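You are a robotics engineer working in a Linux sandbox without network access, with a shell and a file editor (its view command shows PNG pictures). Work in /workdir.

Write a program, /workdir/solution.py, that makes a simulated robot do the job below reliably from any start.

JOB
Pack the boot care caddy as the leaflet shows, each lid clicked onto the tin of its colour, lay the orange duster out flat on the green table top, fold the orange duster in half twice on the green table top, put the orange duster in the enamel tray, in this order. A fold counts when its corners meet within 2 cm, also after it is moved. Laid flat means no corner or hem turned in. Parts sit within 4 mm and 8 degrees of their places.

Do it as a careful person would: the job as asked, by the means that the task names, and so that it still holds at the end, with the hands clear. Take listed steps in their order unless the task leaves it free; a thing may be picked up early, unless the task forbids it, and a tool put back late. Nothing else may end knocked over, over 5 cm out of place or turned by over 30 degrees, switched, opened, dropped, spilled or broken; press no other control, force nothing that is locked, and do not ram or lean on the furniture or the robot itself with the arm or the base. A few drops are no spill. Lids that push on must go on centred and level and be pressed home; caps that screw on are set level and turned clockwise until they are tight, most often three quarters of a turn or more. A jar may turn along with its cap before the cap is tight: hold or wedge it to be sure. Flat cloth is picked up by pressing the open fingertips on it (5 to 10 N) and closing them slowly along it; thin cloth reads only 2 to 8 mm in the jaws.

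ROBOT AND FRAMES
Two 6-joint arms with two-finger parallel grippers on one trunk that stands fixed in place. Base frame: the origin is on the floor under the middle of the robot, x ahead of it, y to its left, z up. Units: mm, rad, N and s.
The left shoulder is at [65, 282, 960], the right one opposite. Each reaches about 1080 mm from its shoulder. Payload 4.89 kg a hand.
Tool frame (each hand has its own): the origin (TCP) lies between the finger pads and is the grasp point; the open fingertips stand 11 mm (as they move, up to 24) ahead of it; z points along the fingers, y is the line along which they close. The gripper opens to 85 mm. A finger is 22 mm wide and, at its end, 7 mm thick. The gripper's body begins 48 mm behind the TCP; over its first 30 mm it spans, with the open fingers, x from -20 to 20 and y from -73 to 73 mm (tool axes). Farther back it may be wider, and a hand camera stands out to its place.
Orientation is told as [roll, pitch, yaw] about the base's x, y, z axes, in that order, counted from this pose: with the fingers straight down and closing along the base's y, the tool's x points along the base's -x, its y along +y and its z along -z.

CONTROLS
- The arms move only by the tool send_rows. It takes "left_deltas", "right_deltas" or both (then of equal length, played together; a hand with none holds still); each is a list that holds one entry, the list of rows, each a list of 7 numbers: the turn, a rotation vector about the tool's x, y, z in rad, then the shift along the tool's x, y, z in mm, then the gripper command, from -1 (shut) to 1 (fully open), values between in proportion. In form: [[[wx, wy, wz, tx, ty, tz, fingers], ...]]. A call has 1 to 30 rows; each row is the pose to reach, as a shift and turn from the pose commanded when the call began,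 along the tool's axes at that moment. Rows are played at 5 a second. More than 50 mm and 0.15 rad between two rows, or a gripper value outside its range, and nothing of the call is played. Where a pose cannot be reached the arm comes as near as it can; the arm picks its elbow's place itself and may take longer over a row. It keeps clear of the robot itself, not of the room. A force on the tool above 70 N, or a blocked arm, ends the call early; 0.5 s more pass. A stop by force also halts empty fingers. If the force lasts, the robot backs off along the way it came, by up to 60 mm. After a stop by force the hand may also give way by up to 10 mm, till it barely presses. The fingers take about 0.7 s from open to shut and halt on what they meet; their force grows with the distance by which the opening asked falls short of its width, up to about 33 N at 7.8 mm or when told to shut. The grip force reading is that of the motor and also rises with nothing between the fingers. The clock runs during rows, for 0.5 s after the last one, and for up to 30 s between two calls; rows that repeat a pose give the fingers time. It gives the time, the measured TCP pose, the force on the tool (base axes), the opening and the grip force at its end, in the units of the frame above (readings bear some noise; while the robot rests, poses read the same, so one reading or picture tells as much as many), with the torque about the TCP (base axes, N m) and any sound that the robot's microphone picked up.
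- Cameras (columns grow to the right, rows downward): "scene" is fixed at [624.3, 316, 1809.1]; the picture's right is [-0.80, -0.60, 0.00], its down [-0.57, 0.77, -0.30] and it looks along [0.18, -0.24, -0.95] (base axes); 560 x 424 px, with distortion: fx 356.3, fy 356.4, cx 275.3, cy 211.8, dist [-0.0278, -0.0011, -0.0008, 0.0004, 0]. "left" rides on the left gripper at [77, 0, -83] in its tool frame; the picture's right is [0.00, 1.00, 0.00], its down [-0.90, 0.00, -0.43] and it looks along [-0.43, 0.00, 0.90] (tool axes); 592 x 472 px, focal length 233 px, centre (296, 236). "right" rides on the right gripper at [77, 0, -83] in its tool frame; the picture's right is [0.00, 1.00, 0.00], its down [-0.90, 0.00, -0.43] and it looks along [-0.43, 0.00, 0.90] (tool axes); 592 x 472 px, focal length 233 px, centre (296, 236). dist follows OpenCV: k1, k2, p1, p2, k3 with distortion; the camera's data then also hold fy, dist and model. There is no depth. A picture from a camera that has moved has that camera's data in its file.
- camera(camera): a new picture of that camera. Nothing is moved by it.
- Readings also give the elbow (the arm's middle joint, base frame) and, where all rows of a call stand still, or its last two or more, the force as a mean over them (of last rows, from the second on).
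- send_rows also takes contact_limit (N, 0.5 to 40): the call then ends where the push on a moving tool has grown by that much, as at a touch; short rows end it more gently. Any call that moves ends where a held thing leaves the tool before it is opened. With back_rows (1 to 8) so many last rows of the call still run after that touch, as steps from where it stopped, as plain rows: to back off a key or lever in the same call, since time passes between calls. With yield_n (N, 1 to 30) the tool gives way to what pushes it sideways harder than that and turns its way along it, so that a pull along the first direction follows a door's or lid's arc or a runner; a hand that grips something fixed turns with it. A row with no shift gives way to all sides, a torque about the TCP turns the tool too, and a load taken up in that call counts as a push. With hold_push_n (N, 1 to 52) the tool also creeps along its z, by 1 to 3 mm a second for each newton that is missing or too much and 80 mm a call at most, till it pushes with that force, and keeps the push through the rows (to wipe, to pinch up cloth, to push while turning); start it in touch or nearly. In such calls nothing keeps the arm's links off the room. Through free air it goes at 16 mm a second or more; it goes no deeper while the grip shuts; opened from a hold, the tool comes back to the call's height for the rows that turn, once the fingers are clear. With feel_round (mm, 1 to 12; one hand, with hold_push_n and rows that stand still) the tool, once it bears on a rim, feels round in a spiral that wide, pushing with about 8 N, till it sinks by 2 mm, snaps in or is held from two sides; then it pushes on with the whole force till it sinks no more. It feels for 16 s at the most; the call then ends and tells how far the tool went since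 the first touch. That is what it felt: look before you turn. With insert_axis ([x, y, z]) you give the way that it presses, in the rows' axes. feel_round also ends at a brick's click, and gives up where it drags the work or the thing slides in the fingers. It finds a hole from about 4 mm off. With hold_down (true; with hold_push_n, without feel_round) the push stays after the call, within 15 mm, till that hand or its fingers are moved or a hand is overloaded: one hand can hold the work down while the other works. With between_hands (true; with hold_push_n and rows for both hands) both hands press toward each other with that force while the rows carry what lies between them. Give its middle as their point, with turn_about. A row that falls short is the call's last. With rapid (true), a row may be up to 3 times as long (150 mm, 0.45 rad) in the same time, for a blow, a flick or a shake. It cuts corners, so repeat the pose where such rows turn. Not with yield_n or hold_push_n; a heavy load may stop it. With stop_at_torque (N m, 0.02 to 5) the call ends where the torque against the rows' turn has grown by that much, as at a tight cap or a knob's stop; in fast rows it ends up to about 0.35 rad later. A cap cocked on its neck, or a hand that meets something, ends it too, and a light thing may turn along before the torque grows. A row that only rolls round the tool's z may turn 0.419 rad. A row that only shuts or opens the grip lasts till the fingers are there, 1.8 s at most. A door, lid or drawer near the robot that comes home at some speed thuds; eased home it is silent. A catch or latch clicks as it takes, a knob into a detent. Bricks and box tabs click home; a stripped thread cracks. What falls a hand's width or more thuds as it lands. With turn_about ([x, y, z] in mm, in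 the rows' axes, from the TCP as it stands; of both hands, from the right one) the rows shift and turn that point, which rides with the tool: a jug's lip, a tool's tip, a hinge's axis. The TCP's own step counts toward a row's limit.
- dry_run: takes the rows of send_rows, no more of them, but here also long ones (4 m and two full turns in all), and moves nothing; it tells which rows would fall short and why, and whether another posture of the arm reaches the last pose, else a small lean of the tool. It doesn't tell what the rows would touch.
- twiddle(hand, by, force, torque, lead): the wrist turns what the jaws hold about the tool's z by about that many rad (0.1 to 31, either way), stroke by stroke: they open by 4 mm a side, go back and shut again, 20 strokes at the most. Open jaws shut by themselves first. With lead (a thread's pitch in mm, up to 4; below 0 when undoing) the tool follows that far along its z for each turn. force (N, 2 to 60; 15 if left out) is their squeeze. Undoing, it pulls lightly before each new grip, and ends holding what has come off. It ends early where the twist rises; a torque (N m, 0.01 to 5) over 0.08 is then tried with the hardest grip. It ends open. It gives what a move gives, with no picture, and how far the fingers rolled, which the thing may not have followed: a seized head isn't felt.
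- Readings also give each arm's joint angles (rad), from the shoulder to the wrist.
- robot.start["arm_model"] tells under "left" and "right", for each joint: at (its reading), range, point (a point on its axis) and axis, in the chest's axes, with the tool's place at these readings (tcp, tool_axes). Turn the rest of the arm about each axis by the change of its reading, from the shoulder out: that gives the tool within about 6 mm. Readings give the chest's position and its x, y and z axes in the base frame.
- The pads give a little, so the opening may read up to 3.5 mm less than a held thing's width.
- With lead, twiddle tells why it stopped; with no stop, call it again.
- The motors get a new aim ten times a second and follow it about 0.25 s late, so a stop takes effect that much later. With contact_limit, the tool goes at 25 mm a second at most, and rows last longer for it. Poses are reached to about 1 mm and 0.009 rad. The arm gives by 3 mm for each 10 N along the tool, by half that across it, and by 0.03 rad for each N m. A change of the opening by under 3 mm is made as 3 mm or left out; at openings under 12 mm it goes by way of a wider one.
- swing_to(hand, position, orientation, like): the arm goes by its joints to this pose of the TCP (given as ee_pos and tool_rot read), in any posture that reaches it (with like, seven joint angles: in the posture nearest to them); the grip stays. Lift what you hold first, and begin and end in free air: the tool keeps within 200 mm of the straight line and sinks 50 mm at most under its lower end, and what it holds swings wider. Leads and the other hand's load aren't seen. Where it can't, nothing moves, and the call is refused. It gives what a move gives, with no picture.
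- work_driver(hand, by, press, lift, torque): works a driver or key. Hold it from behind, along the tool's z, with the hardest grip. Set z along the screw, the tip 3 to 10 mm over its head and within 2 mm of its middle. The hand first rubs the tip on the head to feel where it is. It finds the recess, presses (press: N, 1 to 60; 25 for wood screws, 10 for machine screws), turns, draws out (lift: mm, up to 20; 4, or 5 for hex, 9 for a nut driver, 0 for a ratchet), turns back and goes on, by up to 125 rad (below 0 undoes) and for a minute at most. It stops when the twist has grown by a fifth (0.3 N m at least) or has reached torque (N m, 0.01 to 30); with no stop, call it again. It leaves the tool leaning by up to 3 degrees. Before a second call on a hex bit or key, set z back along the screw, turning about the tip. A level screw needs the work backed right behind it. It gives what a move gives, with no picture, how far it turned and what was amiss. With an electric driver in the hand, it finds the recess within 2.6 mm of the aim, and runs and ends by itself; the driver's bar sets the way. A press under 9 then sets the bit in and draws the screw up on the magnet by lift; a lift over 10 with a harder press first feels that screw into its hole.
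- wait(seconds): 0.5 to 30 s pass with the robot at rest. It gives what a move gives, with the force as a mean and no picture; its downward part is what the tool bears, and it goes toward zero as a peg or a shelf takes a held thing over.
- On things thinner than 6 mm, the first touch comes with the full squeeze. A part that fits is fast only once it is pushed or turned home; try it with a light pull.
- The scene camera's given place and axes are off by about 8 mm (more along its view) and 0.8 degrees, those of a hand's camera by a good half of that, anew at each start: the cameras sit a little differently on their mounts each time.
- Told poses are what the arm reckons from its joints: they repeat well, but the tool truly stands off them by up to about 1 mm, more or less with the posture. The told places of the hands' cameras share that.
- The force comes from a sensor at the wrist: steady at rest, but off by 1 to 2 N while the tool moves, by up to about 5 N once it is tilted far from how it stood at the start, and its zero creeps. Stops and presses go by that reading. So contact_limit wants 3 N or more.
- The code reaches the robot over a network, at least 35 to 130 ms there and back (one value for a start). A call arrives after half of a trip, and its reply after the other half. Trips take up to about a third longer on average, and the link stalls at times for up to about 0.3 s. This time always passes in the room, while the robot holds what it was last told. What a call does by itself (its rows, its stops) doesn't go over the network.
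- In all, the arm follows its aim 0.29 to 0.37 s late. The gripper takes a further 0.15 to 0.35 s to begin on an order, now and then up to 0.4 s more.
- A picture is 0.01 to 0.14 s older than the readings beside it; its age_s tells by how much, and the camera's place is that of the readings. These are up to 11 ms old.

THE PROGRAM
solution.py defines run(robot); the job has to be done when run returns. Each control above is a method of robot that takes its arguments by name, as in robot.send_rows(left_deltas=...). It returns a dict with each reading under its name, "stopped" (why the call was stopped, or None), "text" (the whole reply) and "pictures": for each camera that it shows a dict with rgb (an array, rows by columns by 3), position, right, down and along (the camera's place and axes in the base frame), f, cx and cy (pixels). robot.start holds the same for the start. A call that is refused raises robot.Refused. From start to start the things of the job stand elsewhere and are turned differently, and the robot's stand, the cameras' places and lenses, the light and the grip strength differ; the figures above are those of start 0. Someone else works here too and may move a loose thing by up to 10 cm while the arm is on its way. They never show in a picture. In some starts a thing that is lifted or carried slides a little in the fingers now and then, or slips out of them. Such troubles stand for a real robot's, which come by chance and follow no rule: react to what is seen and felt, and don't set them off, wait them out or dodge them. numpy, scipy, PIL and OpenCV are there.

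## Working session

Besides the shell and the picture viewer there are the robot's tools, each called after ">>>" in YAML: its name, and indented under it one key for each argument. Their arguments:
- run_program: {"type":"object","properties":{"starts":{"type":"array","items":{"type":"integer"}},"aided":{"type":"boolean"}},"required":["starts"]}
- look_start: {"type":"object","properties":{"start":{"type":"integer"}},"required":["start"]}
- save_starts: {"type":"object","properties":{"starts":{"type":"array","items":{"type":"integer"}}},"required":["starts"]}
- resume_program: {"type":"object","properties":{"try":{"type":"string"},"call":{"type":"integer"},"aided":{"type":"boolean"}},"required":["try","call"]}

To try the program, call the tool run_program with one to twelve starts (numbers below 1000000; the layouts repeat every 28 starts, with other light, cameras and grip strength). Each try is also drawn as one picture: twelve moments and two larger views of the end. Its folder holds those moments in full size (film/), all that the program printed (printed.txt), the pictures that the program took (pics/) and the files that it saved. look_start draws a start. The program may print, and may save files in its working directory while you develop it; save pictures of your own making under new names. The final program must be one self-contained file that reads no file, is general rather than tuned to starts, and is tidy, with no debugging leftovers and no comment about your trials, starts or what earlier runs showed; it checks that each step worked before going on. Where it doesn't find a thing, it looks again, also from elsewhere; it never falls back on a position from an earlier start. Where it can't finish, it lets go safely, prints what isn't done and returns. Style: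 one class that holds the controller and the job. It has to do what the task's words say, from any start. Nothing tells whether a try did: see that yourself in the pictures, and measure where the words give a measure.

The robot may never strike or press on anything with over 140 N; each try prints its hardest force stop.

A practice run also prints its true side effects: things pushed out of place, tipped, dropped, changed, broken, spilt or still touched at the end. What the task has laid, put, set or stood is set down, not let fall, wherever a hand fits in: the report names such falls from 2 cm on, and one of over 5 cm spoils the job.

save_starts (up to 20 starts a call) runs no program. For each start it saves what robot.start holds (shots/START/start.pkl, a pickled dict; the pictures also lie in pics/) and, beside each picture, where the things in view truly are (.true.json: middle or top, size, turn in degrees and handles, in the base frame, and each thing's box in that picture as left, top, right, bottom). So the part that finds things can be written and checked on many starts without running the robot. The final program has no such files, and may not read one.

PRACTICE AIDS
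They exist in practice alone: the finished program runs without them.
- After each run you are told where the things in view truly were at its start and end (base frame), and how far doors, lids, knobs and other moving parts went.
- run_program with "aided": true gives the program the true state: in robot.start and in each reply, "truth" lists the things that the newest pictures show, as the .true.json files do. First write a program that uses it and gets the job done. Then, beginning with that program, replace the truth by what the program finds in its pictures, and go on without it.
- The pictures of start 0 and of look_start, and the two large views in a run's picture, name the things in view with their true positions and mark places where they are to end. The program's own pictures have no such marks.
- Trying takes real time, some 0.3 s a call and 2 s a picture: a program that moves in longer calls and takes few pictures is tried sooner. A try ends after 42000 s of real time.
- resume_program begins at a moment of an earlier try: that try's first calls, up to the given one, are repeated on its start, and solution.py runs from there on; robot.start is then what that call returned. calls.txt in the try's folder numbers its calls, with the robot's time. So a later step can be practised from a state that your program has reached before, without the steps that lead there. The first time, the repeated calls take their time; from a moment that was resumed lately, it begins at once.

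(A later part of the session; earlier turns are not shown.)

```bash
cd /workdir && sed -n 1,520p src/f_cloth.py | cut -c1-200 | grep -v '#DBG' | head -c 29000
```

```text
    # ---------------------------------------------------------------- seeing the duster and the tray

    def orange(self, view, places, level):
        """Where a view shows the duster's colour or its pale sheen, the caddy apart, and where it shows anything."""
        tone, shown = self.plan_view(view, places, TABLE + level)
        step, orange = places[1, 0, 0] - places[0, 0, 0], self.likeness(tone, "cloth") > 0.5
        sheen = (self.likeness(tone, "sheen") > 0.5) & (places @ self.table.axes[:2, 1] > self.table.low[1])
        orange = (shown & ndimage.binary_dilation(orange, iterations=int(12 / step), mask=sheen)).astype(np.uint8)
        margin = 4 if view.camera in self.calibrated else 14
        for name, (position, axes) in self.things.items():
            half_x, half_y, height = np.add(SIZE[shape_of(name)], margin)
            box = position + np.array(list(itertools.product((-half_x, half_x), (-half_y, half_y), (0, height)))) @ axes.T
            shadow = view.eye + (box - view.eye) * (TABLE + level - view.eye[2]) / (box - view.eye)[:, 2:]
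            if name != TRAY:
                hull = cv2.convexHull(((shadow[:, 1::-1] - places[0, 0, ::-1]) / step).astype(np.int32))
                cv2.fillConvexPoly(orange, hull, 0)
        return cv2.medianBlur(orange, 3), shown

    def silhouette(self, view, centre, level=2.0):
        """The outline of the duster as a view shows it, counter-clockwise, with a point every millimetre."""
        places = self.grid(centre, 340, 1)
        orange, shown = self.orange(view, places, level)
        local = (places @ self.table.axes[:2, :2])
        orange *= np.all((local > self.table.low - 25) & (local < self.table.high), -1)
        contours, _ = cv2.findContours(orange, cv2.RETR_EXTERNAL, cv2.CHAIN_APPROX_NONE)
        contour = max(contours, key=cv2.contourArea, default=None)
        if contour is None or cv2.contourArea(contour) < 10000:
            return None
        contour = contour[:, 0, ::-1]
        cut = ndimage.binary_dilation(np.pad(~shown[1:-1, 1:-1], 1, constant_values=True), iterations=3)
        rim = ndimage.gaussian_filter1d(places[0, 0] + contour, 1.5, axis=0, mode="wrap")
        area = cv2.contourArea(rim.astype(np.float32), oriented=True)
        rim = np.concatenate([rim, rim[:1]])[::int(np.sign(area))]
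        walked = np.concatenate([[0], np.cumsum(np.linalg.norm(np.diff(rim, axis=0), axis=1))])
        rim = np.stack([np.interp(np.arange(int(walked[-1])), walked, rim[:, k]) for k in (0, 1)], 1)
        moments = cv2.moments(rim.astype(np.float32))
        return SimpleNamespace(rim=rim, area=abs(area), cut=cut[tuple(contour.T)].sum() > 8, view=view,
                               centre=np.array([moments["m10"], moments["m01"]]) / moments["m00"])

    def spot_duster(self, views):
        """Where the views show the largest patch of the duster's colour on the table."""
        places = self.grid((700, 0), 900, 5)
        local = places @ self.table.axes[:2, :2]
        inside = np.all((local > self.table.low) & (local < self.table.high - 20), -1)
        patches = []
        for view in views:
            labels, count = ndimage.label(self.orange(view, places, 15)[0] * inside)
            patches += [places[labels == label + 1] for label in range(count)]
        largest = max(patches, key=len, default=[])
        return largest.mean(0) if len(largest) > 250 else None

    def see_duster(self):
        """Looks at the duster from above until all of it is in the picture, searching the table if need be."""
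        spots = self.table_spots()[::3]
        for attempt in range(8):
            if self.duster is None:
                spot = spots[attempt % len(spots)]
                hand = "left" if spot[1] > -100 else "right"
                self.park(OTHER[hand])
                self.duster = self.spot_duster([self.look_at(hand, spot, 420, opening=85), self.look("scene")])
                continue
            hand = self.packer if np.linalg.norm(self.duster - self.shoulder(self.packer)[:2]) < 995 else OTHER[self.packer]
            target = at(self.duster + 25 * unit(self.shoulder(hand)[:2] - self.duster), TABLE)
            self.park(OTHER[hand])
            seen = self.silhouette(self.look_at(hand, target, 340 + 25 * min(attempt, 3), opening=85), target)
            self.duster = seen and seen.centre
            if seen and (not seen.cut or attempt > 2):
                return seen
        raise RuntimeError("the duster is not to be seen")

    def fit_tray(self, view, pose):
        """Fits the tray to a view, allowing for a camera that sits higher or lower than it is told."""
        fit = self.fit(view, TRAY, pose, self.level_freedoms("tray", 10), slight=[(0, 0, 25, 0, 0, 0)])
        if fit and fit.support > 0.6 and fit.shown > 0.7 and abs(fit.pose[0][2] - TABLE) < 20:
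            fit.pose = at(fit.pose[0], TABLE), fit.pose[1]
            return fit

    def see_tray(self, views):
        """Finds the tray, going to look at the likeliest places of it in the views.
        A camera that sees it for the first time is calibrated on it."""
        guesses = [guess for view in views for guess in self.guess_blocks(view, TRAY, (700, 0), 700)
                   if self.on_table(guess[1], -60)]
        places = [self.things[TRAY][0]] if TRAY in self.things else []
        places += [guess[1] for guess in sorted(guesses, key=lambda guess: -guess[0])[:3]]
        for place in places + self.table_spots()[::2]:
            for _ in range(2):
                hand = "left" if place[1] > 0 else "right"
                self.park(OTHER[hand])
                view = self.look_at(hand, place, 340, opening=85)
                guesses = [guess for guess in self.guess_blocks(view, TRAY, place, 330) if self.on_table(guess[1], -60)]
                if not guesses:
                    break
                score, place, yaw = guesses[0]
                fits = [self.fit_tray(view, (place, spin(yaw + quarter))) for quarter in (0, np.pi / 2)]
                fit = min(filter(None, fits), key=lambda fit: fit.error, default=None)
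                if score > 0.5 and fit:
                    if hand not in self.calibrated:
                        fits = [fit] + [self.fit_tray(self.look_at(hand, place, 280, twist), fit.pose) for twist in (-1.3, 1.3)]
                        self.calibrate(hand, [(TRAY, fit) for fit in fits if fit])
                        self.aim(view)
                        fit = self.fit_tray(view, fit.pose) or fit
                    self.things[TRAY] = fit.pose
                    return view
        raise RuntimeError("the tray is not to be seen")

    def outside_tray(self, places):
        """How far places lie outside the tray's rim."""
        position, axes = self.things[TRAY]
        return (abs((places - position[:2]) @ axes[:2, :2]) - SIZE["tray"][:2]).max(-1)

    @staticmethod
    def corner(rim, index):
        """The tip of the outline near a point of it, and the directions of the edges after and before."""
        lines = []
        for way in (1, -1):
            points = rim[(index + way * np.arange(8, 45)) % len(rim)]
            direction = np.linalg.svd(points - points.mean(0))[2][0]
            lines.append((points.mean(0), direction * np.sign(direction @ (points[-1] - points[0]))))
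        (first, after), (second, before) = lines
        tip = first + after * np.linalg.lstsq(np.stack([after, -before], 1), second - first, rcond=None)[0][0]
        blunt = np.linalg.norm(rim - tip, axis=1).min()
        angle = (heading(before) - heading(after)) % (2 * np.pi)
        return SimpleNamespace(tip=tip if blunt < 6 else rim[index], index=index, blunt=blunt, angle=angle,
                               inward=toward(heading(after) + angle / 2))

    def outermost(self, seen, direction):
        return self.corner(seen.rim, np.argmax(seen.rim @ direction)).tip

    def corners(self, rim):
        """The outline's corners, in their order."""
        ahead, behind = np.roll(rim, -18, 0) - rim, rim - np.roll(rim, 18, 0)
        bend = wrap(heading(ahead.T) - heading(behind.T))
        sharpest = (bend == ndimage.maximum_filter1d(bend, 45, mode="wrap")) & (bend > 0.6)
        found = [self.corner(rim, index) for index in np.flatnonzero(sharpest)]
        return [corner for corner in found if corner.angle < 2.3 and depth_in(rim, corner.tip + 55 * corner.inward) > 12]

    # ---------------------------------------------------------------- choosing where to work

    def find_edge(self, views):
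        """Measures the line of the table's front edge closely."""
        table = self.table
        places = (np.arange(table.low[0], table.high[0], 6)[:, None, None] * table.axes[:2, 0]
                  + (table.low[1] + np.arange(-30, 30, 0.5))[:, None] * table.axes[:2, 1])
        points = []
        for view in views:
            tone, shown = self.plan_view(view, places, TABLE)
            green = self.likeness(tone, "table") > 0.5
            change = np.linalg.norm(ndimage.gaussian_filter1d(tone, 3, axis=1, order=1), axis=-1)
            clean = shown.all(1) & green[:, -20:].all(1) & ~green[:, :20].any(1) & (self.likeness(tone, "cloth") < 0.5).all(1)
            points += list(places[clean, change[clean].argmax(1)])
        if len(points) > 30:
            along, point = cv2.fitLine(np.float32(points), cv2.DIST_L1, 0, 0.01, 0.001).reshape(2, 2)
            table.axes = spin(heading(along * np.sign(along @ table.axes[:2, 0])))
            table.low[1] = point @ table.axes[:2, 1]

    def map_ground(self, views):
        """Maps how far each place is from the end of the bare table, and from things that stand on it."""
        places = self.grid((700, 0), 900, 4)
        bare = ndimage.binary_closing(self.bare_table(views, places), iterations=3)
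        for name in (CADDY, TRAY):
            position, axes = self.things[name]
            bare &= distance_to(shape_of(name), (np.dstack([places, 0 * bare + TABLE + 9]) - position) @ axes) > 0
        local = places @ self.table.axes[:2, :2]
        self.table.low[1] = np.percentile(local[bare][:, 1], 0.4)
        clear = bare | (local[..., 1] < self.table.low[1] + 12) & (local[..., 1] > self.table.low[1] - 200)
        self.ground = places, *(4 * (ndimage.distance_transform_edt(free) - ndimage.distance_transform_edt(~free))
                                for free in (bare, clear))

    def leeway(self, points):
        """For each set of points, how far it stays from the end of the bare table, and from things."""
        places, *layers = self.ground
        spots = np.moveaxis(points - places[0, 0], -1, 0) / 4
        return [ndimage.map_coordinates(layer, spots, order=1, mode="nearest").min(-1) for layer in layers]

    def site(self, lying, passing, hands, facing):
        """The best origin and heading for a lay, whose points must lie on the bare table or pass clear of things
        or be reached by a hand. It should head so far round from straight away from the robot."""
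        places, bare, _ = self.ground
        origins = places[(bare > 30) & (np.linalg.norm(places, axis=-1) < 1050)][::3]
        best = None
        for yaw in heading(self.table.axes[:, 0]) + np.radians(np.arange(0, 360, 5)):
            askew = abs(wrap(yaw - facing - heading(origins.T)))
            near, askew = origins[askew < 0.8], askew[askew < 0.8]
            if not len(near):
                continue

            def placed(points):
                return near[:, None] + np.array(points) @ spin(yaw)[:2, :2].T

            cost = 25 * askew ** 2
            for room, enough in ((self.leeway(placed(passing))[1], 20), (self.leeway(placed(lying))[0], 30)):
                cost += 0.5 * np.maximum(enough - room, 0) + 3 * np.maximum(10 - room, 0)
            for hand, points in hands.items():
                far = np.linalg.norm(placed(points) - self.shoulder(hand)[:2], axis=-1)
                cost += (np.maximum(abs(far - 620) - 180, 0) ** 2).sum(1) / 1200
            if best is None or cost.min() < best[0]:
                best = cost.min(), near[cost.argmin()], toward(yaw)
        return best[1:]

    def make_room(self):
        """Pushes the caddy back by a little, and square to the table's edge, with the sides of both fingers."""
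        hand, (position, axes), back = self.packer, self.things[CADDY], self.table.axes[:, 1]
        depth = min(38, self.table.back - 105 - position @ back)
        goal = position + (depth - 58 - 10) * back + 13 * UP
        start = goal - (depth + 12 + 60 * abs(axes[:, 0] @ back)) * back
        stance = heading(back), 0.35 * np.cross(back, UP)
        self.sweep({hand: (start + 130 * UP, *stance)}, {hand: (start + 20 * UP, *stance)}, opening=85, settle=1)
        self.sweep({hand: (start - 14 * UP + 14 * 0.35 * back, *stance)}, {hand: (goal - 14 * UP + 14 * 0.35 * back, *stance)},
                   contact_limit=25)
        self.sweep({hand: (goal - 25 * back, *stance)}, {hand: (goal - 40 * back + 110 * UP, *stance)})
        self.things[CADDY] = position + depth * back, self.table.axes * ((1, 1, 1) if axes[:, 1] @ back > 0 else (-1, -1, 1))
        self.things.update({name: self.seat(name) for name in self.packed})
        view = self.look_at(hand, self.things[CADDY][0], 260, opening=85)
        self.see_caddy(view, {name: self.seat(name) for name in self.packed})

    def choose_bench(self):
        """Chooses the place on the table where the duster is to be laid out; tells how much room it leaves."""
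        back, half = self.table.axes[:, 1], SHEET / 2
        middle = 0.6 * self.things[CADDY][0] + 0.4 * self.things[TRAY][0]
        middle += back * (self.table.low[1] + 190 - middle @ back)
        views = [self.look_at(self.packer, middle, 420, twist, opening=85) for twist in (-0.9, 0.9)]
        self.map_ground(views)
        self.find_edge(views)
        ahead, aside = self.table.axes[:2, 1], -self.table.axes[:2, 0]
        edges = self.table.low[1] * ahead + np.arange(-900, 900, 4)[:, None] * aside
        room = self.leeway(edges[:, None] + patch((35, SHEET + 7), (-half, half)) @ (ahead, aside))[0]
        cost = 0.5 * np.maximum(30 - room, 0) + 3 * np.maximum(10 - room, 0)
        for (hand, side), along in itertools.product(SIDE.items(), (0, 270)):
            far = np.linalg.norm(edges + along * ahead + side * 120 * aside - self.shoulder(hand)[:2], axis=-1)
            cost += np.maximum(abs(far - 620) - 180, 0) ** 2 / 1200
        edge = edges[cost.argmin()]
        centre = edge + (half + 7) * ahead
        self.bench = SimpleNamespace(edge=edge, centre=centre, ahead=ahead, aside=aside,
                                     facing=snap(heading(centre), heading(ahead)))
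        return room[cost.argmin()]

    def prepare_bench(self):
        """Finds the tray and the duster, and clears a place to work."""
        self.park(self.packer)
        views = [self.look("scene")]
        views.append(self.see_tray(views))
        self.duster = self.spot_duster(views)
        self.park(OTHER[self.packer])
        if self.choose_bench() < 14:
            self.make_room()
            self.choose_bench()

    # ---------------------------------------------------------------- handling cloth

    def tip(self, hand):
        """Where a hand's fingertips are when they are shut."""
        position, axes = self.pose(hand)
        return position + fingertip(0) * axes[:, 2]

    def leaned(self, hand, tip, axes):
        """The tool's pose with its shut fingertips at a place, leaning outward as far as the arm needs."""
        outward = np.cross(unit((tip - self.shoulder(hand)) * (1, 1, 0)), UP)
        lean, change = 0.0, 1.2
        for _ in range(10):
            tool = turn(lean * outward) @ axes
            pose = tip - fingertip(0) * tool[:, 2], tool
            short = self.posture(hand, pose)[0] > 806
            if not short and lean == 0:
                break
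            change /= 2
            lean += change if short else -change
        return pose

    def sweep(self, *stations, step=35.0, opening=None, settle=0, **options):
        """Leads the fingertips of one hand or both through stations: {hand: (place, yaw, lean)}."""
        now = {}
        for hand in stations[0]:
            lean, yaw = split(self.pose(hand)[1])
            place, goal = stations[0][hand][:2]
            likely = self.posture(hand, self.pose(hand))[2] - self.posture(hand, (place, tool_axes(goal)))[2]
            now[hand] = self.tip(hand), goal - likely - wrap(goal - yaw - likely), lean
        dense = {hand: [] for hand in now}
        for start, goal in zip((now,) + stations, stations):
            for hand, share in itertools.product(now, np.linspace(0, 1, 240)):
                tip, yaw, lean = (a + share * (b - a) for a, b in zip(start[hand], goal[hand]))
                dense[hand].append(self.leaned(hand, tip, turn(lean) @ tool_axes(yaw)))
        effort = np.max([[max(np.linalg.norm(b[0] - a[0]) / step, np.linalg.norm(b[1] - a[1]) / 0.17)
                          for a, b in zip(poses, poses[1:])] for poses in dense.values()], 0).cumsum()
        picks = 1 + np.searchsorted(effort, np.linspace(0, effort[-1], int(effort[-1]) + 2)[1:] - 1e-9)
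        picks = np.concatenate([picks, np.full(settle, picks[-1])])
        return self.play({hand: [(*poses[pick], self.opening[hand] if opening is None else float(opening))
                                 for pick in picks] for hand, poses in dense.items()}, **options)

    def stances(self, hand, place, inward, swing, opening):
        """The ways in which a hand can stand with its fingers in a row along a direction and turn by swing afterwards."""
        ways = []
        for flip, pitch in itertools.product((-1, 1), np.radians(np.arange(-40, 41, 5))):
            yaw = heading(inward) + flip * np.pi / 2
            axes = tool_axes(yaw, pitch)
            tip = at(place + 7 * np.clip(6 * pitch, -1, 1) * toward(yaw), TABLE + 11 * abs(np.sin(pitch)))
            pose = tip - fingertip(0) * axes[:, 2], axes
            rolls = [self.posture(hand, (pose[0], tool_axes(yaw + share * swing)))[2] for share in (0, 0.5, 1)]
            room = self.room(pose, opening, self.things)
            if self.reaches(hand, pose, 6) and max(np.abs(rolls)) < 2.6 and np.ptp(rolls) < abs(swing) + 0.1 and room > 0:
                cost = 40 * abs(pitch) + max(np.abs(rolls)) + 2 * max(8 - room, 0)
                ways.append(SimpleNamespace(cost=cost, tip=tip, pose=pose, yaw=yaw, flip=flip, pitch=pitch))
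        return sorted(ways, key=lambda way: way.cost)

    def touch_down(self, spots, opening, force, clear=20.0, later=()):
        """Presses the fingertips of one hand or both on cloth, standing so that the later moves of both are possible.
        A spot is the place between the fingers, the direction of their row, and how far the hand is to turn afterwards.
        Gives the stances taken."""
        best = None
        for ways in itertools.product(*(self.stances(hand, *spot, opening) for hand, spot in spots.items())):
            cost = sum(way.cost for way in ways)
            if best is None or cost < best[0]:
                gap = min(self.gap({hand: compose(move, way.pose) for hand, way in zip(spots, ways)})
                          for move in ((np.zeros(3), np.eye(3)), *later))
                cost += 0.4 * max(45 - gap, 0)
                if gap > 20 and (best is None or cost < best[0]):
                    best = cost, dict(zip(spots, ways))
        if best is None:
            raise RuntimeError("the hands cannot get at the duster")

        def above(height):
            return {hand: (way.tip + height * UP, way.yaw, split(way.pose[1])[0]) for hand, way in best[1].items()}

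        for hand in sorted(spots, key=lambda hand: np.linalg.norm(self.tip(hand)[:2] - spots[hand][0])):
            self.sweep({hand: above(135)[hand]}, step=45, opening=opening)
        self.sweep(above(clear), settle=1)
        self.sweep(above(2), contact_limit=6)
        self.play({hand: [(*self.pose(hand), opening)] * 4 for hand in spots}, hold_push_n=min(force, 6))
        return best[1]

    def rise(self, hands):
        self.play({hand: [(*self.within_reach(hand, raised(self.pose(hand), rise)), self.opening[hand])
                          for rise in (10, 25, 50, 85, 125)] for hand in hands})

    def pinch(self, hand, place, inward, opening, drift, swing=0.0, twist=0.0, force=6.0, clear=20.0):
        """Pinches cloth with the fingers' row twisted so far from a direction. While they close, the hand drifts
        by a share of their way: at a half, the inner finger stays where it is. If it catches nothing, it rises again."""
        way = self.touch_down({hand: (place, toward(heading(inward) + twist), swing)}, opening, force, clear)[hand]
        drift = drift * at(inward, 0)
        if self.gap({hand: (way.pose[0] + opening * drift, way.pose[1])}) < 16:
            drift = np.zeros(3)
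        for _ in range(6):
            opening, (position, axes) = min(opening, self.width(hand)), self.pose(hand)
            widths = [*np.arange(opening, 2.5, -4.0)[1:], 0, 0, 0]
            if not self.play({hand: [(position + (opening - width) * drift, axes, width) for width in widths]}, hold_push_n=force):
                break
        self.pinched[hand] = way.flip * np.pi / 2 + twist
        if not 1.4 < self.width(hand) < 25:
            self.play({hand: [(*raised(self.pose(hand), 8), 0.0)]})
            self.let_go([hand])
        return hand in self.pinched

    def check_grip(self):
        if any(self.width(hand) < 0.7 for hand in self.pinched):
            raise RuntimeError("the duster is not in the fingers")

    def inward(self, hand):
        """The heading from a pinching hand into the cloth."""
        return split(self.pose(hand)[1])[1] - self.pinched[hand]

    def let_go(self, hands):
        self.play({hand: [(*self.pose(hand), opening) for opening in (15.0, 30.0, 40.0, 40.0, 40.0)] for hand in hands})
        for hand in hands:
            del self.pinched[hand]
        self.rise(hands)

    def carry(self, *stations, **options):
        """Leads the pinching hands through stations: {hand: (place, heading of the pinch)}. They turn as far
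        as the wrists allow, and two hands lean away from each other as far as the arms need."""
        yaws, full = {hand: split(self.pose(hand)[1])[1] for hand in stations[0]}, []
        neutral = {}
        for hand, yaw in yaws.items():
            _, bearing, roll, _ = self.posture(hand, (self.tip(hand), tool_axes(yaw)))
            neutral[hand] = yaw + roll - bearing
        for station in stations:
            for hand, (place, inward) in station.items():
                middle = neutral[hand] + self.posture(hand, (place, DOWNWARD))[1]
                yaws[hand] = np.clip(yaws[hand] + wrap(inward + self.pinched[hand] - yaws[hand]), middle - 2.7, middle + 2.7)
            leans = dict.fromkeys(station, np.zeros(3))
            for lean in np.arange(0, 0.6, 0.06) if len(station) == 2 else ():
                apart = heading(station["left"][0] - station["right"][0])
                leans = {hand: pointing(apart, -side * lean) for hand, side in SIDE.items()}
                if self.gap({hand: self.leaned(hand, station[hand][0], turn(leans[hand]) @ tool_axes(yaws[hand]))
                             for hand in SIDE}) > 30:
                    break
            full.append({hand: (place, yaws[hand], leans[hand]) for hand, (place, _) in station.items()})
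        stopped = self.sweep(*full, **options)
        self.check_grip()
        if stopped and "contact_limit" not in options:
            raise RuntimeError(stopped)
        return stopped

    def span(self):
        return (self.tip("left") - self.tip("right"))[:2] if len(self.pinched) == 2 else np.zeros(2)

    def hang(self, place, height, across, inwards):
        """Lifts the duster so high and takes it to a place, with the line from the right hand to the left one
        heading across, and the pinches on these headings."""
        hands, span = list(self.pinched), self.span()
        middle, half = np.mean([self.tip(hand)[:2] for hand in hands], 0), np.linalg.norm(span) / 2
        swing = wrap(across - heading(span)) if half else 0.0
        before = {hand: self.inward(hand) for hand in hands}
        turns = {hand: swing + (wrap(inwards[hand] - swing - before[hand]) if hand in inwards else 0) for hand in hands}

        def station(share, level):
            return {hand: (at(middle + share * (place - middle) + SIDE[hand] * half * toward(heading(span) + share * swing),
                              TABLE + level), before[hand] + share * turns[hand]) for hand in hands}

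        self.carry(station(0, 100), step=20)
        self.carry(*[station(share, height) for share in np.linspace(0, 1, 5)], settle=2)

    def lay(self, origin, direction, course, slack=0.0):
        """Leads the hanging duster along a course of distances from an origin and heights over the table."""
        span = self.span() - slack * unit(self.span())
        self.carry(*[{hand: (at(origin + along * direction + SIDE[hand] * span / 2, TABLE + height), self.inward(hand))
                      for hand in self.pinched} for along, height in course], step=25, settle=1)

    def glide(self, places, pivot, course, force=5.0, apart=0.0):
        """Slides and turns the duster under the shut fingertips of both hands, which press on these places and
        draw apart by so much. The course lists where the pivot goes and how far the duster has turned by then."""
        across = heading(places["left"] - places["right"])
        self.touch_down({hand: (place, toward(across + np.pi / 2), course[-1][1]) for hand, place in places.items()}, 0.0, force,
                        later=[(at(goal, 0) - spin(swing) @ at(pivot, 0), spin(swing)) for goal, swing in course[-2:]])
        steps = [(pivot, 0.0)]
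        for goal, swing in course + course[-1:]:
            start, turned = steps[-1]
            count = int(max(np.linalg.norm(goal - start) / 15, abs(swing - turned) / 0.1, apart / 10)) + 1
            steps += [(start + share * (goal - start), turned + share * (swing - turned))
                      for share in np.arange(1, count + 1) / count]
        tracks = {}
        for hand, side in SIDE.items():
            position, axes = self.pose(hand)
            pivots = pivot - side * apart / 2 * np.outer(ramp(np.arange(1, len(steps)), 0, 0.75 * len(steps)), toward(across))
            tracks[hand] = [(at(place, 0) + spin(swing) @ (position - at(origin, 0)), spin(swing) @ axes, 0.0)
                            for (place, swing), origin in zip(steps[1:], pivots)]
        try:
            self.play(tracks, hold_push_n=force)
            self.duster = course[-1][0]
        finally:
            self.rise(places)

    # ---------------------------------------------------------------- opening the duster out

    def handholds(self, hand, seen, attempt):
        """Places to pinch the duster, with the direction of the fingers' row: a third of the way along
        a hem where a corner lies open, else at the tips of the heap."""
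        corners = sorted(self.corners(seen.rim), key=lambda corner: np.linalg.norm(corner.tip - self.bench.edge))
        holds = []
        for corner, way in itertools.product(corners, (1, -1)) if attempt % 3 else ():
            hem = seen.rim[(corner.index + way * np.arange(120)) % len(seen.rim)] - corner.tip
            inward = way * toward(heading(hem[-1]) + np.pi / 2)
            if abs(corner.angle - np.pi / 2) < 0.25 and abs(hem @ inward).max() < 7:
                holds.append((corner.tip + 95 * unit(hem[-1]) + 22 * inward, unit(hem[-1]), 0.0))
        holds += [(corner.tip + 42 * corner.inward, corner.inward, 0.5) for corner in corners if self.outside_tray(corner.tip) > 20]
        holds.append((seen.centre, self.bench.aside, 0.0))
        return [hold for hold in holds
                if self.stances(hand, *hold[:2], 0.0, 46) and (hold[0] - self.bench.edge) @ self.bench.ahead > 30]

    def steady_tray(self, hand, seen, place):
        """Holds the tray down where the duster may have caught on its rim, if that leaves the other hand
        room at a place; tells whether it does."""
        tray = self.things[TRAY][0]
        outward = unit((tray - self.shoulder(hand))[:2])
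        spot, stance = tray[:2] - 25 * outward, (heading(outward), pointing(heading(outward), 0.55))
        poses = {hand: self.leaned(hand, at(spot, TABLE), turn(stance[1]) @ tool_axes(stance[0]))}
        gap = min(self.gap({**poses, OTHER[hand]: self.leaned(OTHER[hand], at(place, TABLE + height), DOWNWARD)})
                  for height in (0, 160))
        if self.outside_tray(seen.rim).min() > 15 or gap < 35 or np.linalg.norm(tray - self.shoulder(hand)) > 1110 or self.misses:
            return False
        self.sweep({OTHER[hand]: (at(place + 40 * unit(place - spot), TABLE + 160), 0.0, np.zeros(3))}, step=45)
        self.swee
```

```bash
cd /workdir && awk '/def steady_tray/{f=1} f' src/f_cloth.py | grep -v '#DBG' > /tmp/rest.py; wc /tmp/rest.py; head -c 20000 /tmp/rest.py | tail -n +12
```

```text
  522  3807 31438 /tmp/rest.py
        self.sweep({OTHER[hand]: (at(place + 40 * unit(place - spot), TABLE + 160), 0.0, np.zeros(3))}, step=45)
        self.sweep({hand: (at(spot - 50 * outward, TABLE + 146), *stance)}, {hand: (at(spot, TABLE + 26), *stance)},
                   opening=0, step=45, settle=1)
        self.sweep({hand: (at(spot, TABLE + 6), *stance)}, contact_limit=5)
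        for force in (7, 30):
            self.press(hand, force, 3, hold_down=True)
        return True

    def lift_heap(self, seen, attempt):
        """Pinches the heaped duster and draws it up clear of the table; gives the hand."""
        hand = min(SIDE, key=lambda hand: np.linalg.norm(seen.centre - self.shoulder(hand)[:2]))
        self.park(OTHER[hand])
        holds = self.handholds(hand, seen, attempt)
        if not holds:
            raise RuntimeError("the hands cannot get at the duster")
        place, along, drift = holds[attempt // 2 % len(holds)]
        steadied = self.steady_tray(OTHER[hand], seen, place)
        if not self.pinch(hand, place, along, 46, drift, clear=45):
            raise RuntimeError("the duster was not caught")
        place = self.tip(hand)
        self.carry({hand: (at(place, TABLE + 170), self.inward(hand))}, step=18)
        self.carry({hand: (at(place, TABLE + 400), self.inward(hand))})
        if steadied:
            self.move(OTHER[hand], raised(self.pose(OTHER[hand]), 60))
        self.park(OTHER[hand])
        return hand

    def trail(self, end, direction, length):
        """Drags out on the table a duster that hangs by up to length, until the hands are at the end."""
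        self.lay(end, direction, [(-length - 70, length + 15), (10 - length, length - 35), (-20, 22), (0, 12)])
        self.duster = end - direction * length / 2

    def give_way(self, hand, place):
        """Leans a pinching hand so that the other one has room over a place."""
        tip, yaw = self.tip(hand), split(self.pose(hand)[1])[1]

        def worth(lean):
            pose = self.leaned(hand, tip, turn(lean) @ tool_axes(yaw))
            gap = min(self.gap({hand: pose, OTHER[hand]: self.leaned(OTHER[hand], at(place, TABLE + height), DOWNWARD)})
                      for height in (0, 135))
            free = self.room(pose, 0, self.things) > 5 and self.gap({hand: pose}) > 15
            return free, min(gap, 110) - 20 * np.linalg.norm(lean)

        lean = max((pointing(angle, size) for angle in np.arange(8) * np.pi / 4 for size in (0, 0.25, 0.5)), key=worth)
        self.sweep({hand: (tip, yaw, lean)})

    def pinch_trailing(self, hand, expected, drags, swing):
        """With the other hand still holding, finds the corner that trails farthest behind the places from which
        the duster was dragged, and pinches it: lightly at first, for one layer, then harder and the other way across.
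        Tells whether it did: a duster that already lies well open is left alone."""
        self.give_way(OTHER[hand], expected)
        seen = self.silhouette(self.look_at(hand, at(expected, TABLE), 300, opening=85), expected)
        if seen is None:
            raise RuntimeError("the duster's corner is not to be seen")
        if seen.area > 0.62 * SHEET ** 2:
            return False
        lags = np.linalg.norm(seen.rim[:, None] - drags, axis=-1)
        corner = self.corner(seen.rim, np.argmax(lags.sum(1) + 3 * np.minimum(lags[:, 0], 150)))
        if np.linalg.norm(corner.tip - expected) > 50:
            self.give_way(OTHER[hand], corner.tip + 40 * corner.inward)
        for twist, opening, force in ((0, 40, 3.5), (0, 48, 6.0), (np.pi / 2, 48, 6.0), (0, 72, 6.0)):
            if self.pinch(hand, corner.tip + (18 + opening / 2) * corner.inward, corner.inward, opening,
                          0.0 if twist else 0.5, swing, twist, force):
                return True
        raise RuntimeError("the duster's corner was not caught")

    def take_hem(self, seen, attempt):
        """Gets two neighbouring corners of the heaped duster into the hands, unless it opens out on the way.
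        Dragged from any point, it trails a corner; dragged from that corner and that point, it trails the next.
        This goes on while a hand holds several layers."""
        older = self.lift_heap(seen, attempt)
        end, direction = self.site(patch((-340, -200), (-50, 50)), patch((-440, 30), (-100, 100)),
                                   {older: [(0, 0), (-400, 0)], OTHER[older]: [(-280, 0)]}, SIDE[older] * 1.3)
        self.carry({older: (at(end - 420 * direction, TABLE + 390), self.inward(older))}, settle=2)
        self.trail(end, direction, 350)
        if not self.pinch_trailing(OTHER[older], end - 280 * direction, [end], 0.0):
            return False
        for lap in range(4):
            side = SIDE[older]
            direction = self.bench.facing - (0.6 if lap else 0.4) * side
            end = self.bench.centre + 80 * toward(direction)
            self.hang(end - 315 * toward(direction), 285, direction + np.pi / 2, {})
            self.trail(end, toward(direction), 245)
            drags = [self.tip(OTHER[older])[:2], self.tip(older)[:2]]
            self.let_go([older])
            if not self.pinch_trailing(older, drags[0] - 230 * toward(direction - 0.5 * side), drags, -0.5 * side):
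                return False
            older = OTHER[older]
            if self.width(older) < 2.9 and self.width(OTHER[older]) < (2.9 if lap < 2 else 3.7):
                break
        return True

    def spread(self):
        """Stretches the duster between two neighbouring corners and lays it out toward the robot."""
        forward, leftward = toward(self.bench.facing), toward(self.bench.facing + np.pi / 2)
        place, length = self.bench.centre + 118 * forward, SHEET - 50
        self.hang(place, length + 45, heading(leftward), {hand: heading(-side * leftward) for hand, side in SIDE.items()})
        self.carry({hand: (at(place + side * 115 * leftward, TABLE + length + 45), self.inward(hand))
                    for hand, side in SIDE.items()}, contact_limit=4)
        self.lay(place, forward, [(0, length + 12), (-90, length - 45), (-220, 22)], slack=6)
        self.let_go(list(SIDE))
        self.duster = self.bench.centre

    # ---------------------------------------------------------------- smoothing the duster

    def frame(self, seen):
        """The rectangle round the outline that is square to its straight stretches: its axes nearest to the bench's,
        its sides and how much of it the duster fills."""
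        chords = heading((np.roll(seen.rim, -15, 0) - np.roll(seen.rim, 15, 0)).T)
        yaws = heading(self.bench.ahead) + np.radians(np.arange(-45, 45, 0.5))
        yaw = yaws[np.exp(12 * np.cos(4 * (chords - yaws[:, None]))).sum(1).argmax()]
        axes = spin(yaw)[:2, :2]
        low, high = (seen.rim @ axes).min(0), (seen.rim @ axes).max(0)
        depth, width = high - low
        return SimpleNamespace(yaw=yaw, ahead=axes[:, 0], aside=axes[:, 1], centre=axes @ (low + high) / 2,
                               depth=depth, width=width, fill=seen.area / depth / width)

    @staticmethod
    def tips(seen, yaw):
        """The outermost points along the diagonals of a duster that lies square to a heading, counter-clockwise
        from the one to the right of that heading, and whether the outline is pointed there."""
        tips, pointed = [], []
        for angle in yaw + np.arange(-1, 6, 2) * np.pi / 4:
            out, beside = (seen.rim @ spin(angle)[:2, :2]).T
            tips.append(seen.rim[out.argmax()])
            pointed.append(np.ptp(beside[out > out.max() - 5]) < 31)
        return np.array(tips), pointed

    def hem(self, seen, facing):
        """The side of the duster that faces this way: its ends, whether it lies open from corner to corner, how much
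        it lacks, where the duster's middle would be without that lack, and how likely it is turned over on top."""
        axes = spin(facing)[:2, :2]
        low, high = np.percentile(seen.rim @ axes, (7, 93), axis=0)
        points = np.linspace((low[0] + SHEET, low[1]), (low[0] + SHEET, high[1]), 25) @ axes.T
        lack = np.array([max(-depth_in(seen.rim, point), 0) for point in points])
        places = self.grid(seen.centre, 200, 2)
        out, along = np.moveaxis(places @ axes, -1, 0)
        depth = np.interp(along, (points @ axes)[:, 1], lack)
        inside = cv2.fillPoly(np.zeros(out.shape, np.uint8), [((seen.rim - places[0, 0])[:, ::-1] / 2).astype(np.int32)], 1)
        band = ndimage.binary_erosion(inside, iterations=5) & (depth > 0.3 * lack.max()) & (low[0] + SHEET - out < 2 * depth + 25)
        shading = ndimage.gaussian_gradient_magnitude(self.plan_view(seen.view, places, TABLE + 2)[0][..., 2], 0.7) / 2
        tips, pointed = self.tips(seen, facing)
        length = np.linalg.norm(tips[0] - tips[1])
        return SimpleNamespace(facing=facing, ends=tips[:2], length=length, open=all(pointed[:2]) and length > 0.9 * SHEET,
                               flaw=np.ptp(lack) + lack.mean(), middle=points.mean(0) - SHEET / 2 * toward(facing),
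                               on_top=ramp(np.percentile(np.append(shading[band], 0), 96), 0.025, 0.05))

    @staticmethod
    def on_cloth(seen, place):
        """A place, drawn toward the duster's middle until it lies well within the outline."""
        return next((spot for spot in np.linspace(place, seen.centre, 30) if depth_in(seen.rim, spot) > 22), seen.centre)

    @staticmethod
    def slack(seen, places):
        """How far two hands that press on the open duster may draw apart before it is taut between them."""
        row = heading(places["left"] - places["right"])
        along, beside = ((seen.rim - places["right"]) @ spin(row)[:2, :2]).T
        width = np.ptp(along[abs(beside) < 5])
        return np.clip(SHEET + 2 - width, 0, 25) if width > 0.6 * SHEET else 0.0

    def turn_round(self, seen, middle, swing, force=5.0):
        """Turns the duster about a middle where it has room for that, and takes that middle to the bench's."""
        bench = self.bench
        spots = bench.centre + patch((-66, 0), (-90, 90)) @ (bench.ahead, bench.aside)
        swept = np.concatenate([(seen.rim[::10] - middle) @ spin(-share * swing)[:2, :2] for share in np.linspace(0, 1, 9)])
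        bare, clear = self.leeway(spots[:, None] + swept)
        row = toward(bench.facing + np.pi / 2 - swing / 2)
        places = {hand: self.on_cloth(seen, seen.centre + side * 105 * row) for hand, side in SIDE.items()}
        nearest = min((place - middle) @ spin(-share * swing)[:2, :2] @ bench.ahead for place in places.values() for share in (0, 1))
        spot = spots[np.argmin(np.maximum(12 - clear, 0) + 0.05 * np.maximum(-bare, 0)
                               + 0.1 * np.linalg.norm(spots - bench.centre, axis=1)
                               + 5 * np.maximum(18 - nearest - (spots - bench.edge) @ bench.ahead, 0))]
        self.glide(places, middle, [(spot, 0.0), (spot, swing), (bench.centre, swing)], force)
        self.tried = [(facing + swing, method) for facing, method in self.tried]

    def draw_in(self, seen, frame, hem, wiping=False):
        """Slides the duster to the middle of the bench by its far side."""
        edge, ahead = self.bench.edge, self.bench.ahead
        places = {hand: self.on_cloth(seen, hem.middle + 85 * frame.ahead + side * (frame.width / 2 - 40) * frame.aside)
                  for hand, side in SIDE.items()}
        swing = wrap(heading(ahead) - frame.yaw)
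        out = edge + (25 - min((place - hem.middle) @ frame.ahead for place in places.values())) * ahead
        self.glide(places, hem.middle, [(out, swing)] * 2 * wiping + [(self.bench.centre, swing)], apart=self.slack(seen, places))

    def wipe(self, seen, frame, hem):
        """Slides most of the duster out over the table's edge and back, which unrolls what is tucked under it."""
        self.draw_in(seen, frame, hem, wiping=True)

    def turn_over(self, seen, frame, hem):
        """Lets the duster hang out from the ends of its near side and drags it back over the table's edge,
        upside down, which unrolls what was turned over on top."""
        bench, row, middle = self.bench, hem.ends[0] - hem.ends[1], hem.ends.mean(0)
        places = {hand: self.on_cloth(seen, middle + 60 * frame.ahead + side * 0.37 * row) for hand, side in SIDE.items()}
        self.glide(places, middle, [(bench.edge - 26 * bench.ahead, wrap(heading(bench.aside) - heading(row)))],
                   apart=self.slack(seen, places) * hem.open)
        self.duster = bench.centre - 40 * bench.ahead
        places, toes = self.raise_hem(self.see_duster(), 1, 6)
        self.lead(places, toes, (-38, 60, 0.1), (10, 28, 0), (185, 16, 0), (236, 12, -0.35), step=22, settle=1)
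        self.pinched.clear()
        self.lead(places, toes, (238, 12, -0.35), opening=14, settle=3)
        self.lead(places, toes, (262, 14, -0.2), (274, 40, 0), step=9)
        self.lead(places, toes, (240, 140, 0), opening=60)

    def was_tried(self, facing, method):
        return any(method == used and abs(wrap(facing - faced)) < 0.8 for faced, used in self.tried)

    def remedies(self, seen):
        """The ways of working on the duster's flaws that have not been tried since it last grew:
        their promise, the side to turn to the robot, and the method."""
        hems = [self.hem(seen, facing) for facing in self.frame(seen).yaw + np.arange(4) * np.pi / 2]
        for index, hem in enumerate(hems):
            if hem.flaw > 5 and not self.was_tried(hem.facing, self.wipe):
                yield hem.flaw * (1 - 0.4 * hem.on_top) * (0.3 if hem.open else 1), hem, self.wipe
            if hem.length > 0.65 * SHEET and sum(method == self.turn_over for _, method in self.tried) < 3:
                flaw = max(share * hems[index - step].flaw * (0.6 + 0.6 * hems[index - step].on_top)
                           for step, share in ((1, 0.7), (2, 1), (3, 0.7)))
                yield flaw * (1 if hem.open else 0.3 * (hem.length / SHEET) ** 4), hem, self.turn_over

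    def smooth(self, seen):
        """Applies the most promising remedy; tells whether one was left."""
        near = heading(-self.bench.ahead)
        if seen.area > self.largest + 0.015 * SHEET ** 2:
            self.largest, self.tried = seen.area, self.tried[-1:]
        ways = list(self.remedies(seen))
        if not ways:
            return False
        _, hem, method = max(ways, key=lambda way: way[0] / (1 + 0.3 * abs(wrap(near - way[1].facing))))
        self.tried = [way for way in self.tried if method == self.wipe or way[1] == method] + [(hem.facing, method)]
        for _ in range(3):
            swing = wrap(near - hem.facing)
            if abs(swing) < 0.35 and np.linalg.norm(self.bench.centre - hem.middle) < 90:
                method(seen, self.frame(seen), hem)
                break
            swing = np.clip(swing, -1.7, 1.7)
            self.turn_round(seen, hem.middle if method == self.wipe else self.hem(seen, hem.facing + np.pi).middle, swing)
            seen = self.see_duster()
            if self.lies_flat(seen):
                break
            hem = self.hem(seen, snap(hem.facing + swing, self.frame(seen).yaw))
        return True

    def lies_flat(self, seen):
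        """Tells whether the duster shows its full size and four pointed corners."""
        tips, pointed = self.tips(seen, self.frame(seen).yaw)
        side, diagonal = (np.linalg.norm(tips - np.roll(tips, step, 0), axis=1).min() for step in (1, 2))
        return all(pointed) and seen.area > 0.95 * SHEET ** 2 and side > 0.93 * SHEET and diagonal > 1.333 * SHEET

    def tauten(self, seen):
        """Draws the pleats out of the shortest hem of a duster whose corners all lie open; tells whether it did."""
        tips, pointed = self.tips(seen, self.frame(seen).yaw)
        ends = min(zip(tips, np.roll(tips, 1, 0)), key=lambda ends: np.linalg.norm(ends[0] - ends[1]))
        spots = sorted((end + 50 * unit(seen.centre - end) for end in ends), key=heading)
        places, middle = dict(zip(("right", "left"), spots)), np.mean(spots, 0)
        facing = heading(middle - seen.centre)
        if (not all(pointed) or seen.area < 0.93 * SHEET ** 2 or self.was_tried(facing, self.tauten)
                or min((spots - self.bench.edge) @ self.bench.ahead) < 20):
            return False
        self.tried.append((facing, self.tauten))
        self.glide(places, middle, [(middle, 0.0)], 4.0, self.slack(seen, places) + 3)
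        self.duster = seen.centre
        return True

    def square_up(self, seen):
        frame = self.frame(seen)
        self.turn_round(seen, frame.centre, wrap(heading(self.bench.ahead) - frame.yaw))

    def flatten(self, seen):
        frame, heaped = self.frame(seen), seen.area < (0.38 if len(self.tried) < 2 else 0.56) * SHEET ** 2
        if self.lies_flat(seen):
            self.square_up(seen)
        elif not heaped and self.misses < 3 and np.sum((seen.rim - self.bench.edge) @ self.bench.ahead < 0) > 120:
            self.draw_in(seen, frame, self.hem(seen, frame.yaw + np.pi))
        elif heaped or not (self.tauten(seen) or self.smooth(seen)):
            self.largest, self.tried = 0.0, []
            if self.take_hem(seen, next(self.lifts)):
                self.spread()

    # ---------------------------------------------------------------- folding

    def present(self, seen, length, jut):
        """Slides the duster, which is about so long, until its near side juts out evenly over the table's edge.
        Gives how it is seen then, and its length."""
        bench, frame = self.bench, self.frame(seen)
        length = max(np.ptp(np.percentile(seen.rim @ frame.ahead, (5, 95))), length - 3)
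        goal = bench.edge + (length / 2 - jut - 5 * (self.misses % 3)) * bench.ahead
        for _ in range(4):
            frame = self.frame(seen)
            middle = frame.centre + frame.ahead * (np.percentile((seen.rim - frame.centre) @ frame.ahead, 95) - length / 2)
            swing = wrap(heading(bench.ahead) - frame.yaw)
            if abs((goal - middle) @ bench.ahead) + abs(swing) * frame.width / 2 < 6 and abs((goal - middle) @ bench.aside) < 40:
                return seen, length
            places = {hand: middle + (60 - length / 2) * frame.ahead + side * max(0.37 * frame.width, 52) * frame.aside
                      for hand, side in SIDE.items()}
            self.glide(places, middle, [(goal, swing)], 5.0 if frame.width > 200 else 10.0, self.slack(seen, places))
            seen = self.see_duster()
        raise RuntimeError("the duster does not slide into place")

    @staticmethod
    def jaw(hand, direction, lean, toe):
        """The yaw and lean of a hand that leans toward a heading with one finger over the other,
        toed in by an angle and with its camera on the outer side."""
        yaw = direction - SIDE[hand] * np.pi / 2
        tilt, turned = split(turn(pointing(direction, lean)) @ tool_axes(yaw, toe))
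        return yaw + wrap(turned - yaw), tilt

    def clasp(self, seen, toes, layers, most):
        """Takes the jutting corners by their faces. The lower finger scoops the hem up,
        the upper one comes do
```

```bash
cd /workdir && tail -c +20001 /tmp/rest.py
```

```text
wn to leave a slit, and both stroke outward to uncurl loose corners
        before they shut on so many layers, or up to a most. Gives the places of the fingertips."""
        edge, ahead, aside = self.bench.edge, self.bench.ahead, self.bench.aside
        along, across = ((seen.rim - edge) @ np.transpose([ahead, aside])).T
        across = across[(along > 0) & (along < 25)]
        places = {hand: edge - (3.5 + 10 * abs(toe)) * ahead + SIDE[hand] * ((SIDE[hand] * across).max() - INSET) * aside
                  for hand, toe in toes.items()}
        strokes = {hand: SIDE[hand] * aside * (layers == 1 or hand == self.tray_hand()) for hand in toes}
        leans, stroke, slit = dict.fromkeys(toes, 1.25), 44, 4 + 3 * layers

        def station(out, height, opening, inward):
            stances = {}
            for hand, toe in toes.items():
                yaw, tilt = self.jaw(hand, heading(ahead), leans[hand], toe)
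                axes = turn(tilt) @ tool_axes(yaw)
                middle = axes @ (0, opening / 2 * np.sign(axes[2, 1]), fingertip(0) - fingertip(opening))
                stances[hand] = at(places[hand] - out * ahead - inward * strokes[hand], TABLE + height) + middle, yaw, tilt
            return stances

        def lowest():
            return {hand: self.leaned(hand, tip, turn(tilt) @ tool_axes(yaw))
                    for hand, (tip, yaw, tilt) in station(42, -40, 64, stroke).items()}

        for hand in toes:
            while leans[hand] > 0.9 and not self.reaches(hand, lowest()[hand]):
                leans[hand] -= 0.05
        while stroke and self.gap(lowest()) < 16:
            stroke -= 4
        self.sweep(station(42, 80, 64, stroke), step=45, opening=64)
        self.sweep(station(42, -40, 64, stroke), station(12, -40, 64, stroke), settle=1)
        self.sweep(*(station(*spot, 64, stroke) for spot in ((0, -38), (2, -22), (4, -10), (8, -1))), step=7, settle=1)
        for opening in (48, 34, 20, slit):
            self.sweep(station(9, 0, opening, stroke), opening=opening, settle=1)
        self.sweep(station(2, 0, slit, stroke / 2), station(0, 0, slit, 0), step=6, settle=1)
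        self.sweep(station(0, 1, 0, 0), opening=0, settle=3)
        if not all(0.75 * layers < self.width(hand) < 1.1 * most + 2.2 for hand in toes):
            self.sweep(station(0, 0, 26, 0), opening=26, settle=3)
            self.sweep(station(42, 0, 26, 0), station(42, 140, 26, 0), step=20)
            raise RuntimeError("the duster's corners were not caught")
        self.pinched = {hand: -SIDE[hand] * np.pi / 2 for hand in toes}
        return places

    def lead(self, places, toes, *course, **options):
        """Leads both clasping hands through a course of distances ahead of their places, heights and leans."""
        ahead = self.bench.ahead
        self.sweep(*[{hand: (at(places[hand] + along * ahead, TABLE + height), *self.jaw(hand, heading(ahead), lean, toe))
                      for hand, toe in toes.items()} for along, height, lean in course], **options)
        self.check_grip()

    def raise_hem(self, seen, layers, most):
        """Clasps both jutting corners and lifts them till the duster hangs before the table.
        Gives the places where it clasped, and how far the hands are toed in."""
        askew = wrap(heading(self.bench.edge) - heading(self.bench.ahead))
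        toes = {hand: np.clip(0.25 - side * askew / 4, -0.1, 0.28 * layers) for hand, side in SIDE.items()}
        places = self.clasp(seen, toes, layers, most)
        self.lead(places, toes, (5, 60, 0.9), (0, 150, 0.4), (-38, 304, 0.1), step=25, settle=2)
        return places, toes

    def fold(self, seen, layers):
        """Lifts the duster by its near corners, drapes it back on the table with the other two toward the robot,
        and lays the ones it holds on those."""
        ahead, aside = self.bench.ahead, self.bench.aside
        seen, length = self.present(seen, SHEET, 28)
        places, toes = self.raise_hem(seen, layers, layers)
        low = 12 + 8 * max(toes.values())
        self.lead(places, toes, (-38, 195, 0.1), (60, 168, 0), (222, 137, 0), step=22, settle=1)
        self.lead(places, toes, (187, 107, 0.3), (142, 66, 0.7), step=15, settle=2)
        shifts = []
        for hand, side in SIDE.items():
            below = self.silhouette(self.look(hand), places[hand], 5.0)
            if below:
                taken = ((places[hand] @ aside + side * INSET) * aside
                         + (self.outermost(seen, side * aside + ahead) @ ahead - length) * ahead)
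                shifts.append(self.outermost(below, side * aside - ahead) - taken)
        shifts = [shift for shift in shifts if np.linalg.norm(shift - 70 * ahead) < 45]
        if not shifts:
            raise RuntimeError("the duster's lower corners are not to be seen")
        row = places["left"] - places["right"]
        middle = places["right"] + row / 2 + np.mean(shifts, 0) - 4.5 * ahead
        row = np.linalg.norm(row) * unit(row + shifts[0] - shifts[-1])
        places = {hand: middle + side * row / 2 for hand, side in SIDE.items()}
        self.lead(places, toes, (10, 35, 0.9), (0, low, 1.0), step=12, settle=2)
        self.pinched.clear()
        self.lead(places, toes, (0, low + 3, 1.0), opening=14, settle=3)
        self.lead(places, toes, (-34, low + 5, 1.0), step=9)
        self.lead(places, toes, (-40, 140, 0.6), opening=60)
        self.duster = middle + 50 * ahead

    def fold_first(self, seen):
        frame = self.frame(seen)
        if abs(wrap(heading(self.bench.ahead) - frame.yaw)) > 0.2 or np.linalg.norm(frame.centre - self.bench.centre) > 70:
            return self.square_up(seen)
        self.loose = heading(-self.bench.ahead)
        self.fold(seen, 1)

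    def tray_hand(self):
        return min(SIDE, key=lambda hand: np.linalg.norm(self.things[TRAY][0] - self.shoulder(hand)))

    def fold_second(self, seen):
        """Turns the folded duster's loose hems to the side of the hand that will stow it; once they are there, folds it."""
        frame = self.frame(seen)
        self.loose = snap(self.loose, frame.yaw + np.pi / 2 * (frame.depth > frame.width), 2)
        swing = wrap(heading(SIDE[self.tray_hand()] * self.bench.aside) - self.loose)
        if abs(swing) < 0.2:
            return self.fold(seen, 2)
        self.turn_round(seen, frame.centre, swing, 8.0)
        self.loose += swing

    def stow(self, seen):
        """Lifts the folded duster by its four corners and lays it down along a diagonal of the tray."""
        self.see_tray([])
        seen, _ = self.present(seen, SHEET / 2, 31)
        hand, (tray, axes) = self.tray_hand(), self.things[TRAY]
        self.park(OTHER[hand])
        place = self.clasp(seen, {hand: 0.5}, 4, 4)[hand]
        diagonal = heading(self.bench.ahead - SIDE[hand] * self.bench.aside)

        def stations(origin, direction, *course):
            return [{hand: (at(origin + along * toward(direction), TABLE + height),
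                            *self.jaw(hand, direction, lean, -0.18))} for along, height, lean in course]

        def over_tray(direction, *course):
            """The duster hangs a little askew from the hand, so the hand's course is as much askew the other way."""
            return stations(tray[:2] + 11 * SIDE[hand] * toward(direction + np.pi / 2), direction + 0.11 * SIDE[hand], *course)

        def strain(direction):
            cost = abs(direction - diagonal)
            for station in over_tray(direction, (100, 225, 0), (-64, 45, 1.1)):
                tip, yaw, tilt = station[hand]
                tool = turn(tilt) @ tool_axes(yaw)
                reach, _, roll, _ = self.posture(hand, (tip - fingertip(0) * tool[:, 2], tool))
                cost += max(reach - 806, 0) / 60 + 9 * (abs(roll) > 2.95)
            return cost

        direction = min(diagonal + wrap(heading(axes[:, 0]) + np.arange(1, 8, 2) * np.pi / 4 - diagonal), key=strain)
        self.sweep(*stations(place, diagonal, (10, 60, 0.8), (60, 150, 0.3), (80, 225, 0)),
                   *over_tray(direction, (100, 225, 0)), step=23, settle=3)
        self.check_grip()
        self.sweep(*over_tray(direction, (112, 192, 0), (78, 180, 0.35), (23, 150, 0.8), (-32, 95, 1.1), (-64, 45, 1.1),
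                              (-70, 27, 0.75), (-70, 18, 0.58)), step=15, settle=2)
        self.pinched.clear()
        self.grip(hand, 14, 4)
        self.sweep(*over_tray(direction, (-83, 27, 0.6), (-100, 54, 0.6)), step=9)
        self.sweep(*over_tray(direction, (-106, 140, 0.4)), opening=60)
        self.duster = tray[:2]

    def progress(self, seen, before):
        """How many of the duster's four steps are seen to be done, when so many were before the last move."""
        frame = self.frame(seen)
        short, long = sorted((frame.depth, frame.width))
        juts = ((seen.rim - self.bench.edge) @ self.bench.ahead).min() < -5
        outside = self.outside_tray(seen.rim)
        if self.lies_flat(seen) and not juts or before == 1 and seen.area > (0.87 if juts else 0.92) * SHEET ** 2:
            return 1
        if before and short < 162 and long > 265 and frame.fill > (0.9 if juts else 0.942):
            return 2
        if before > 1 and long < 180 and frame.fill > 0.85 and (outside.min() > 0 or outside.max() < 10):
            return 3 if outside.min() > 0 else 4
        return 0

    def put_down(self):
        """After a mishap, lays down on the bench whatever the hands still hold."""
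        for hand in [hand for hand in self.pinched if self.width(hand) < 0.7]:
            self.let_go([hand])
            self.park(hand)
        if not self.pinched:
            return
        edge, ahead, aside = self.bench.edge, self.bench.ahead, self.bench.aside
        middle = np.mean([self.tip(hand) for hand in self.pinched], 0)
        height, self.duster = middle[2] - TABLE, middle[:2]
        try:
            if height > 30 or (middle[:2] - edge) @ ahead < 50:
                origin = edge + np.clip((middle[:2] - edge) @ aside, -100, 100) * aside
                self.lay(middle[:2], ahead, [(0, max(height, 70))])
                self.lay(origin, ahead, [(110, max(height, 70)), (190, 15)])
                self.duster = self.bench.centre
        except RuntimeError:
            self.sweep({hand: (at(self.tip(hand), TABLE + 30), *split(self.pose(hand)[1])[::-1]) for hand in self.pinched},
                       contact_limit=5)
        finally:
            self.let_go(list(self.pinched))

    def finish_duster(self):
        """Takes the duster through its four steps, each time by what is seen; gives how many are done.
        Where a step keeps failing, it begins anew."""
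        steps, done = (self.flatten, self.fold_first, self.fold_second, self.stow), 0
        for _ in range(ROUNDS):
            try:
                self.put_down()
                if self.bench is None:
                    self.prepare_bench()
                seen = self.see_duster()
                done = self.progress(seen, done if self.misses < 3 else 0)
                if done == len(steps):
                    break
                steps[done](seen)
                self.misses = 0
            except (RuntimeError, self.robot.Refused) as trouble:
                self.misses += 1
                if self.misses > (8 if self.duster is not None else 1):
                    print("Giving up:", trouble)
                    break
        return done
```

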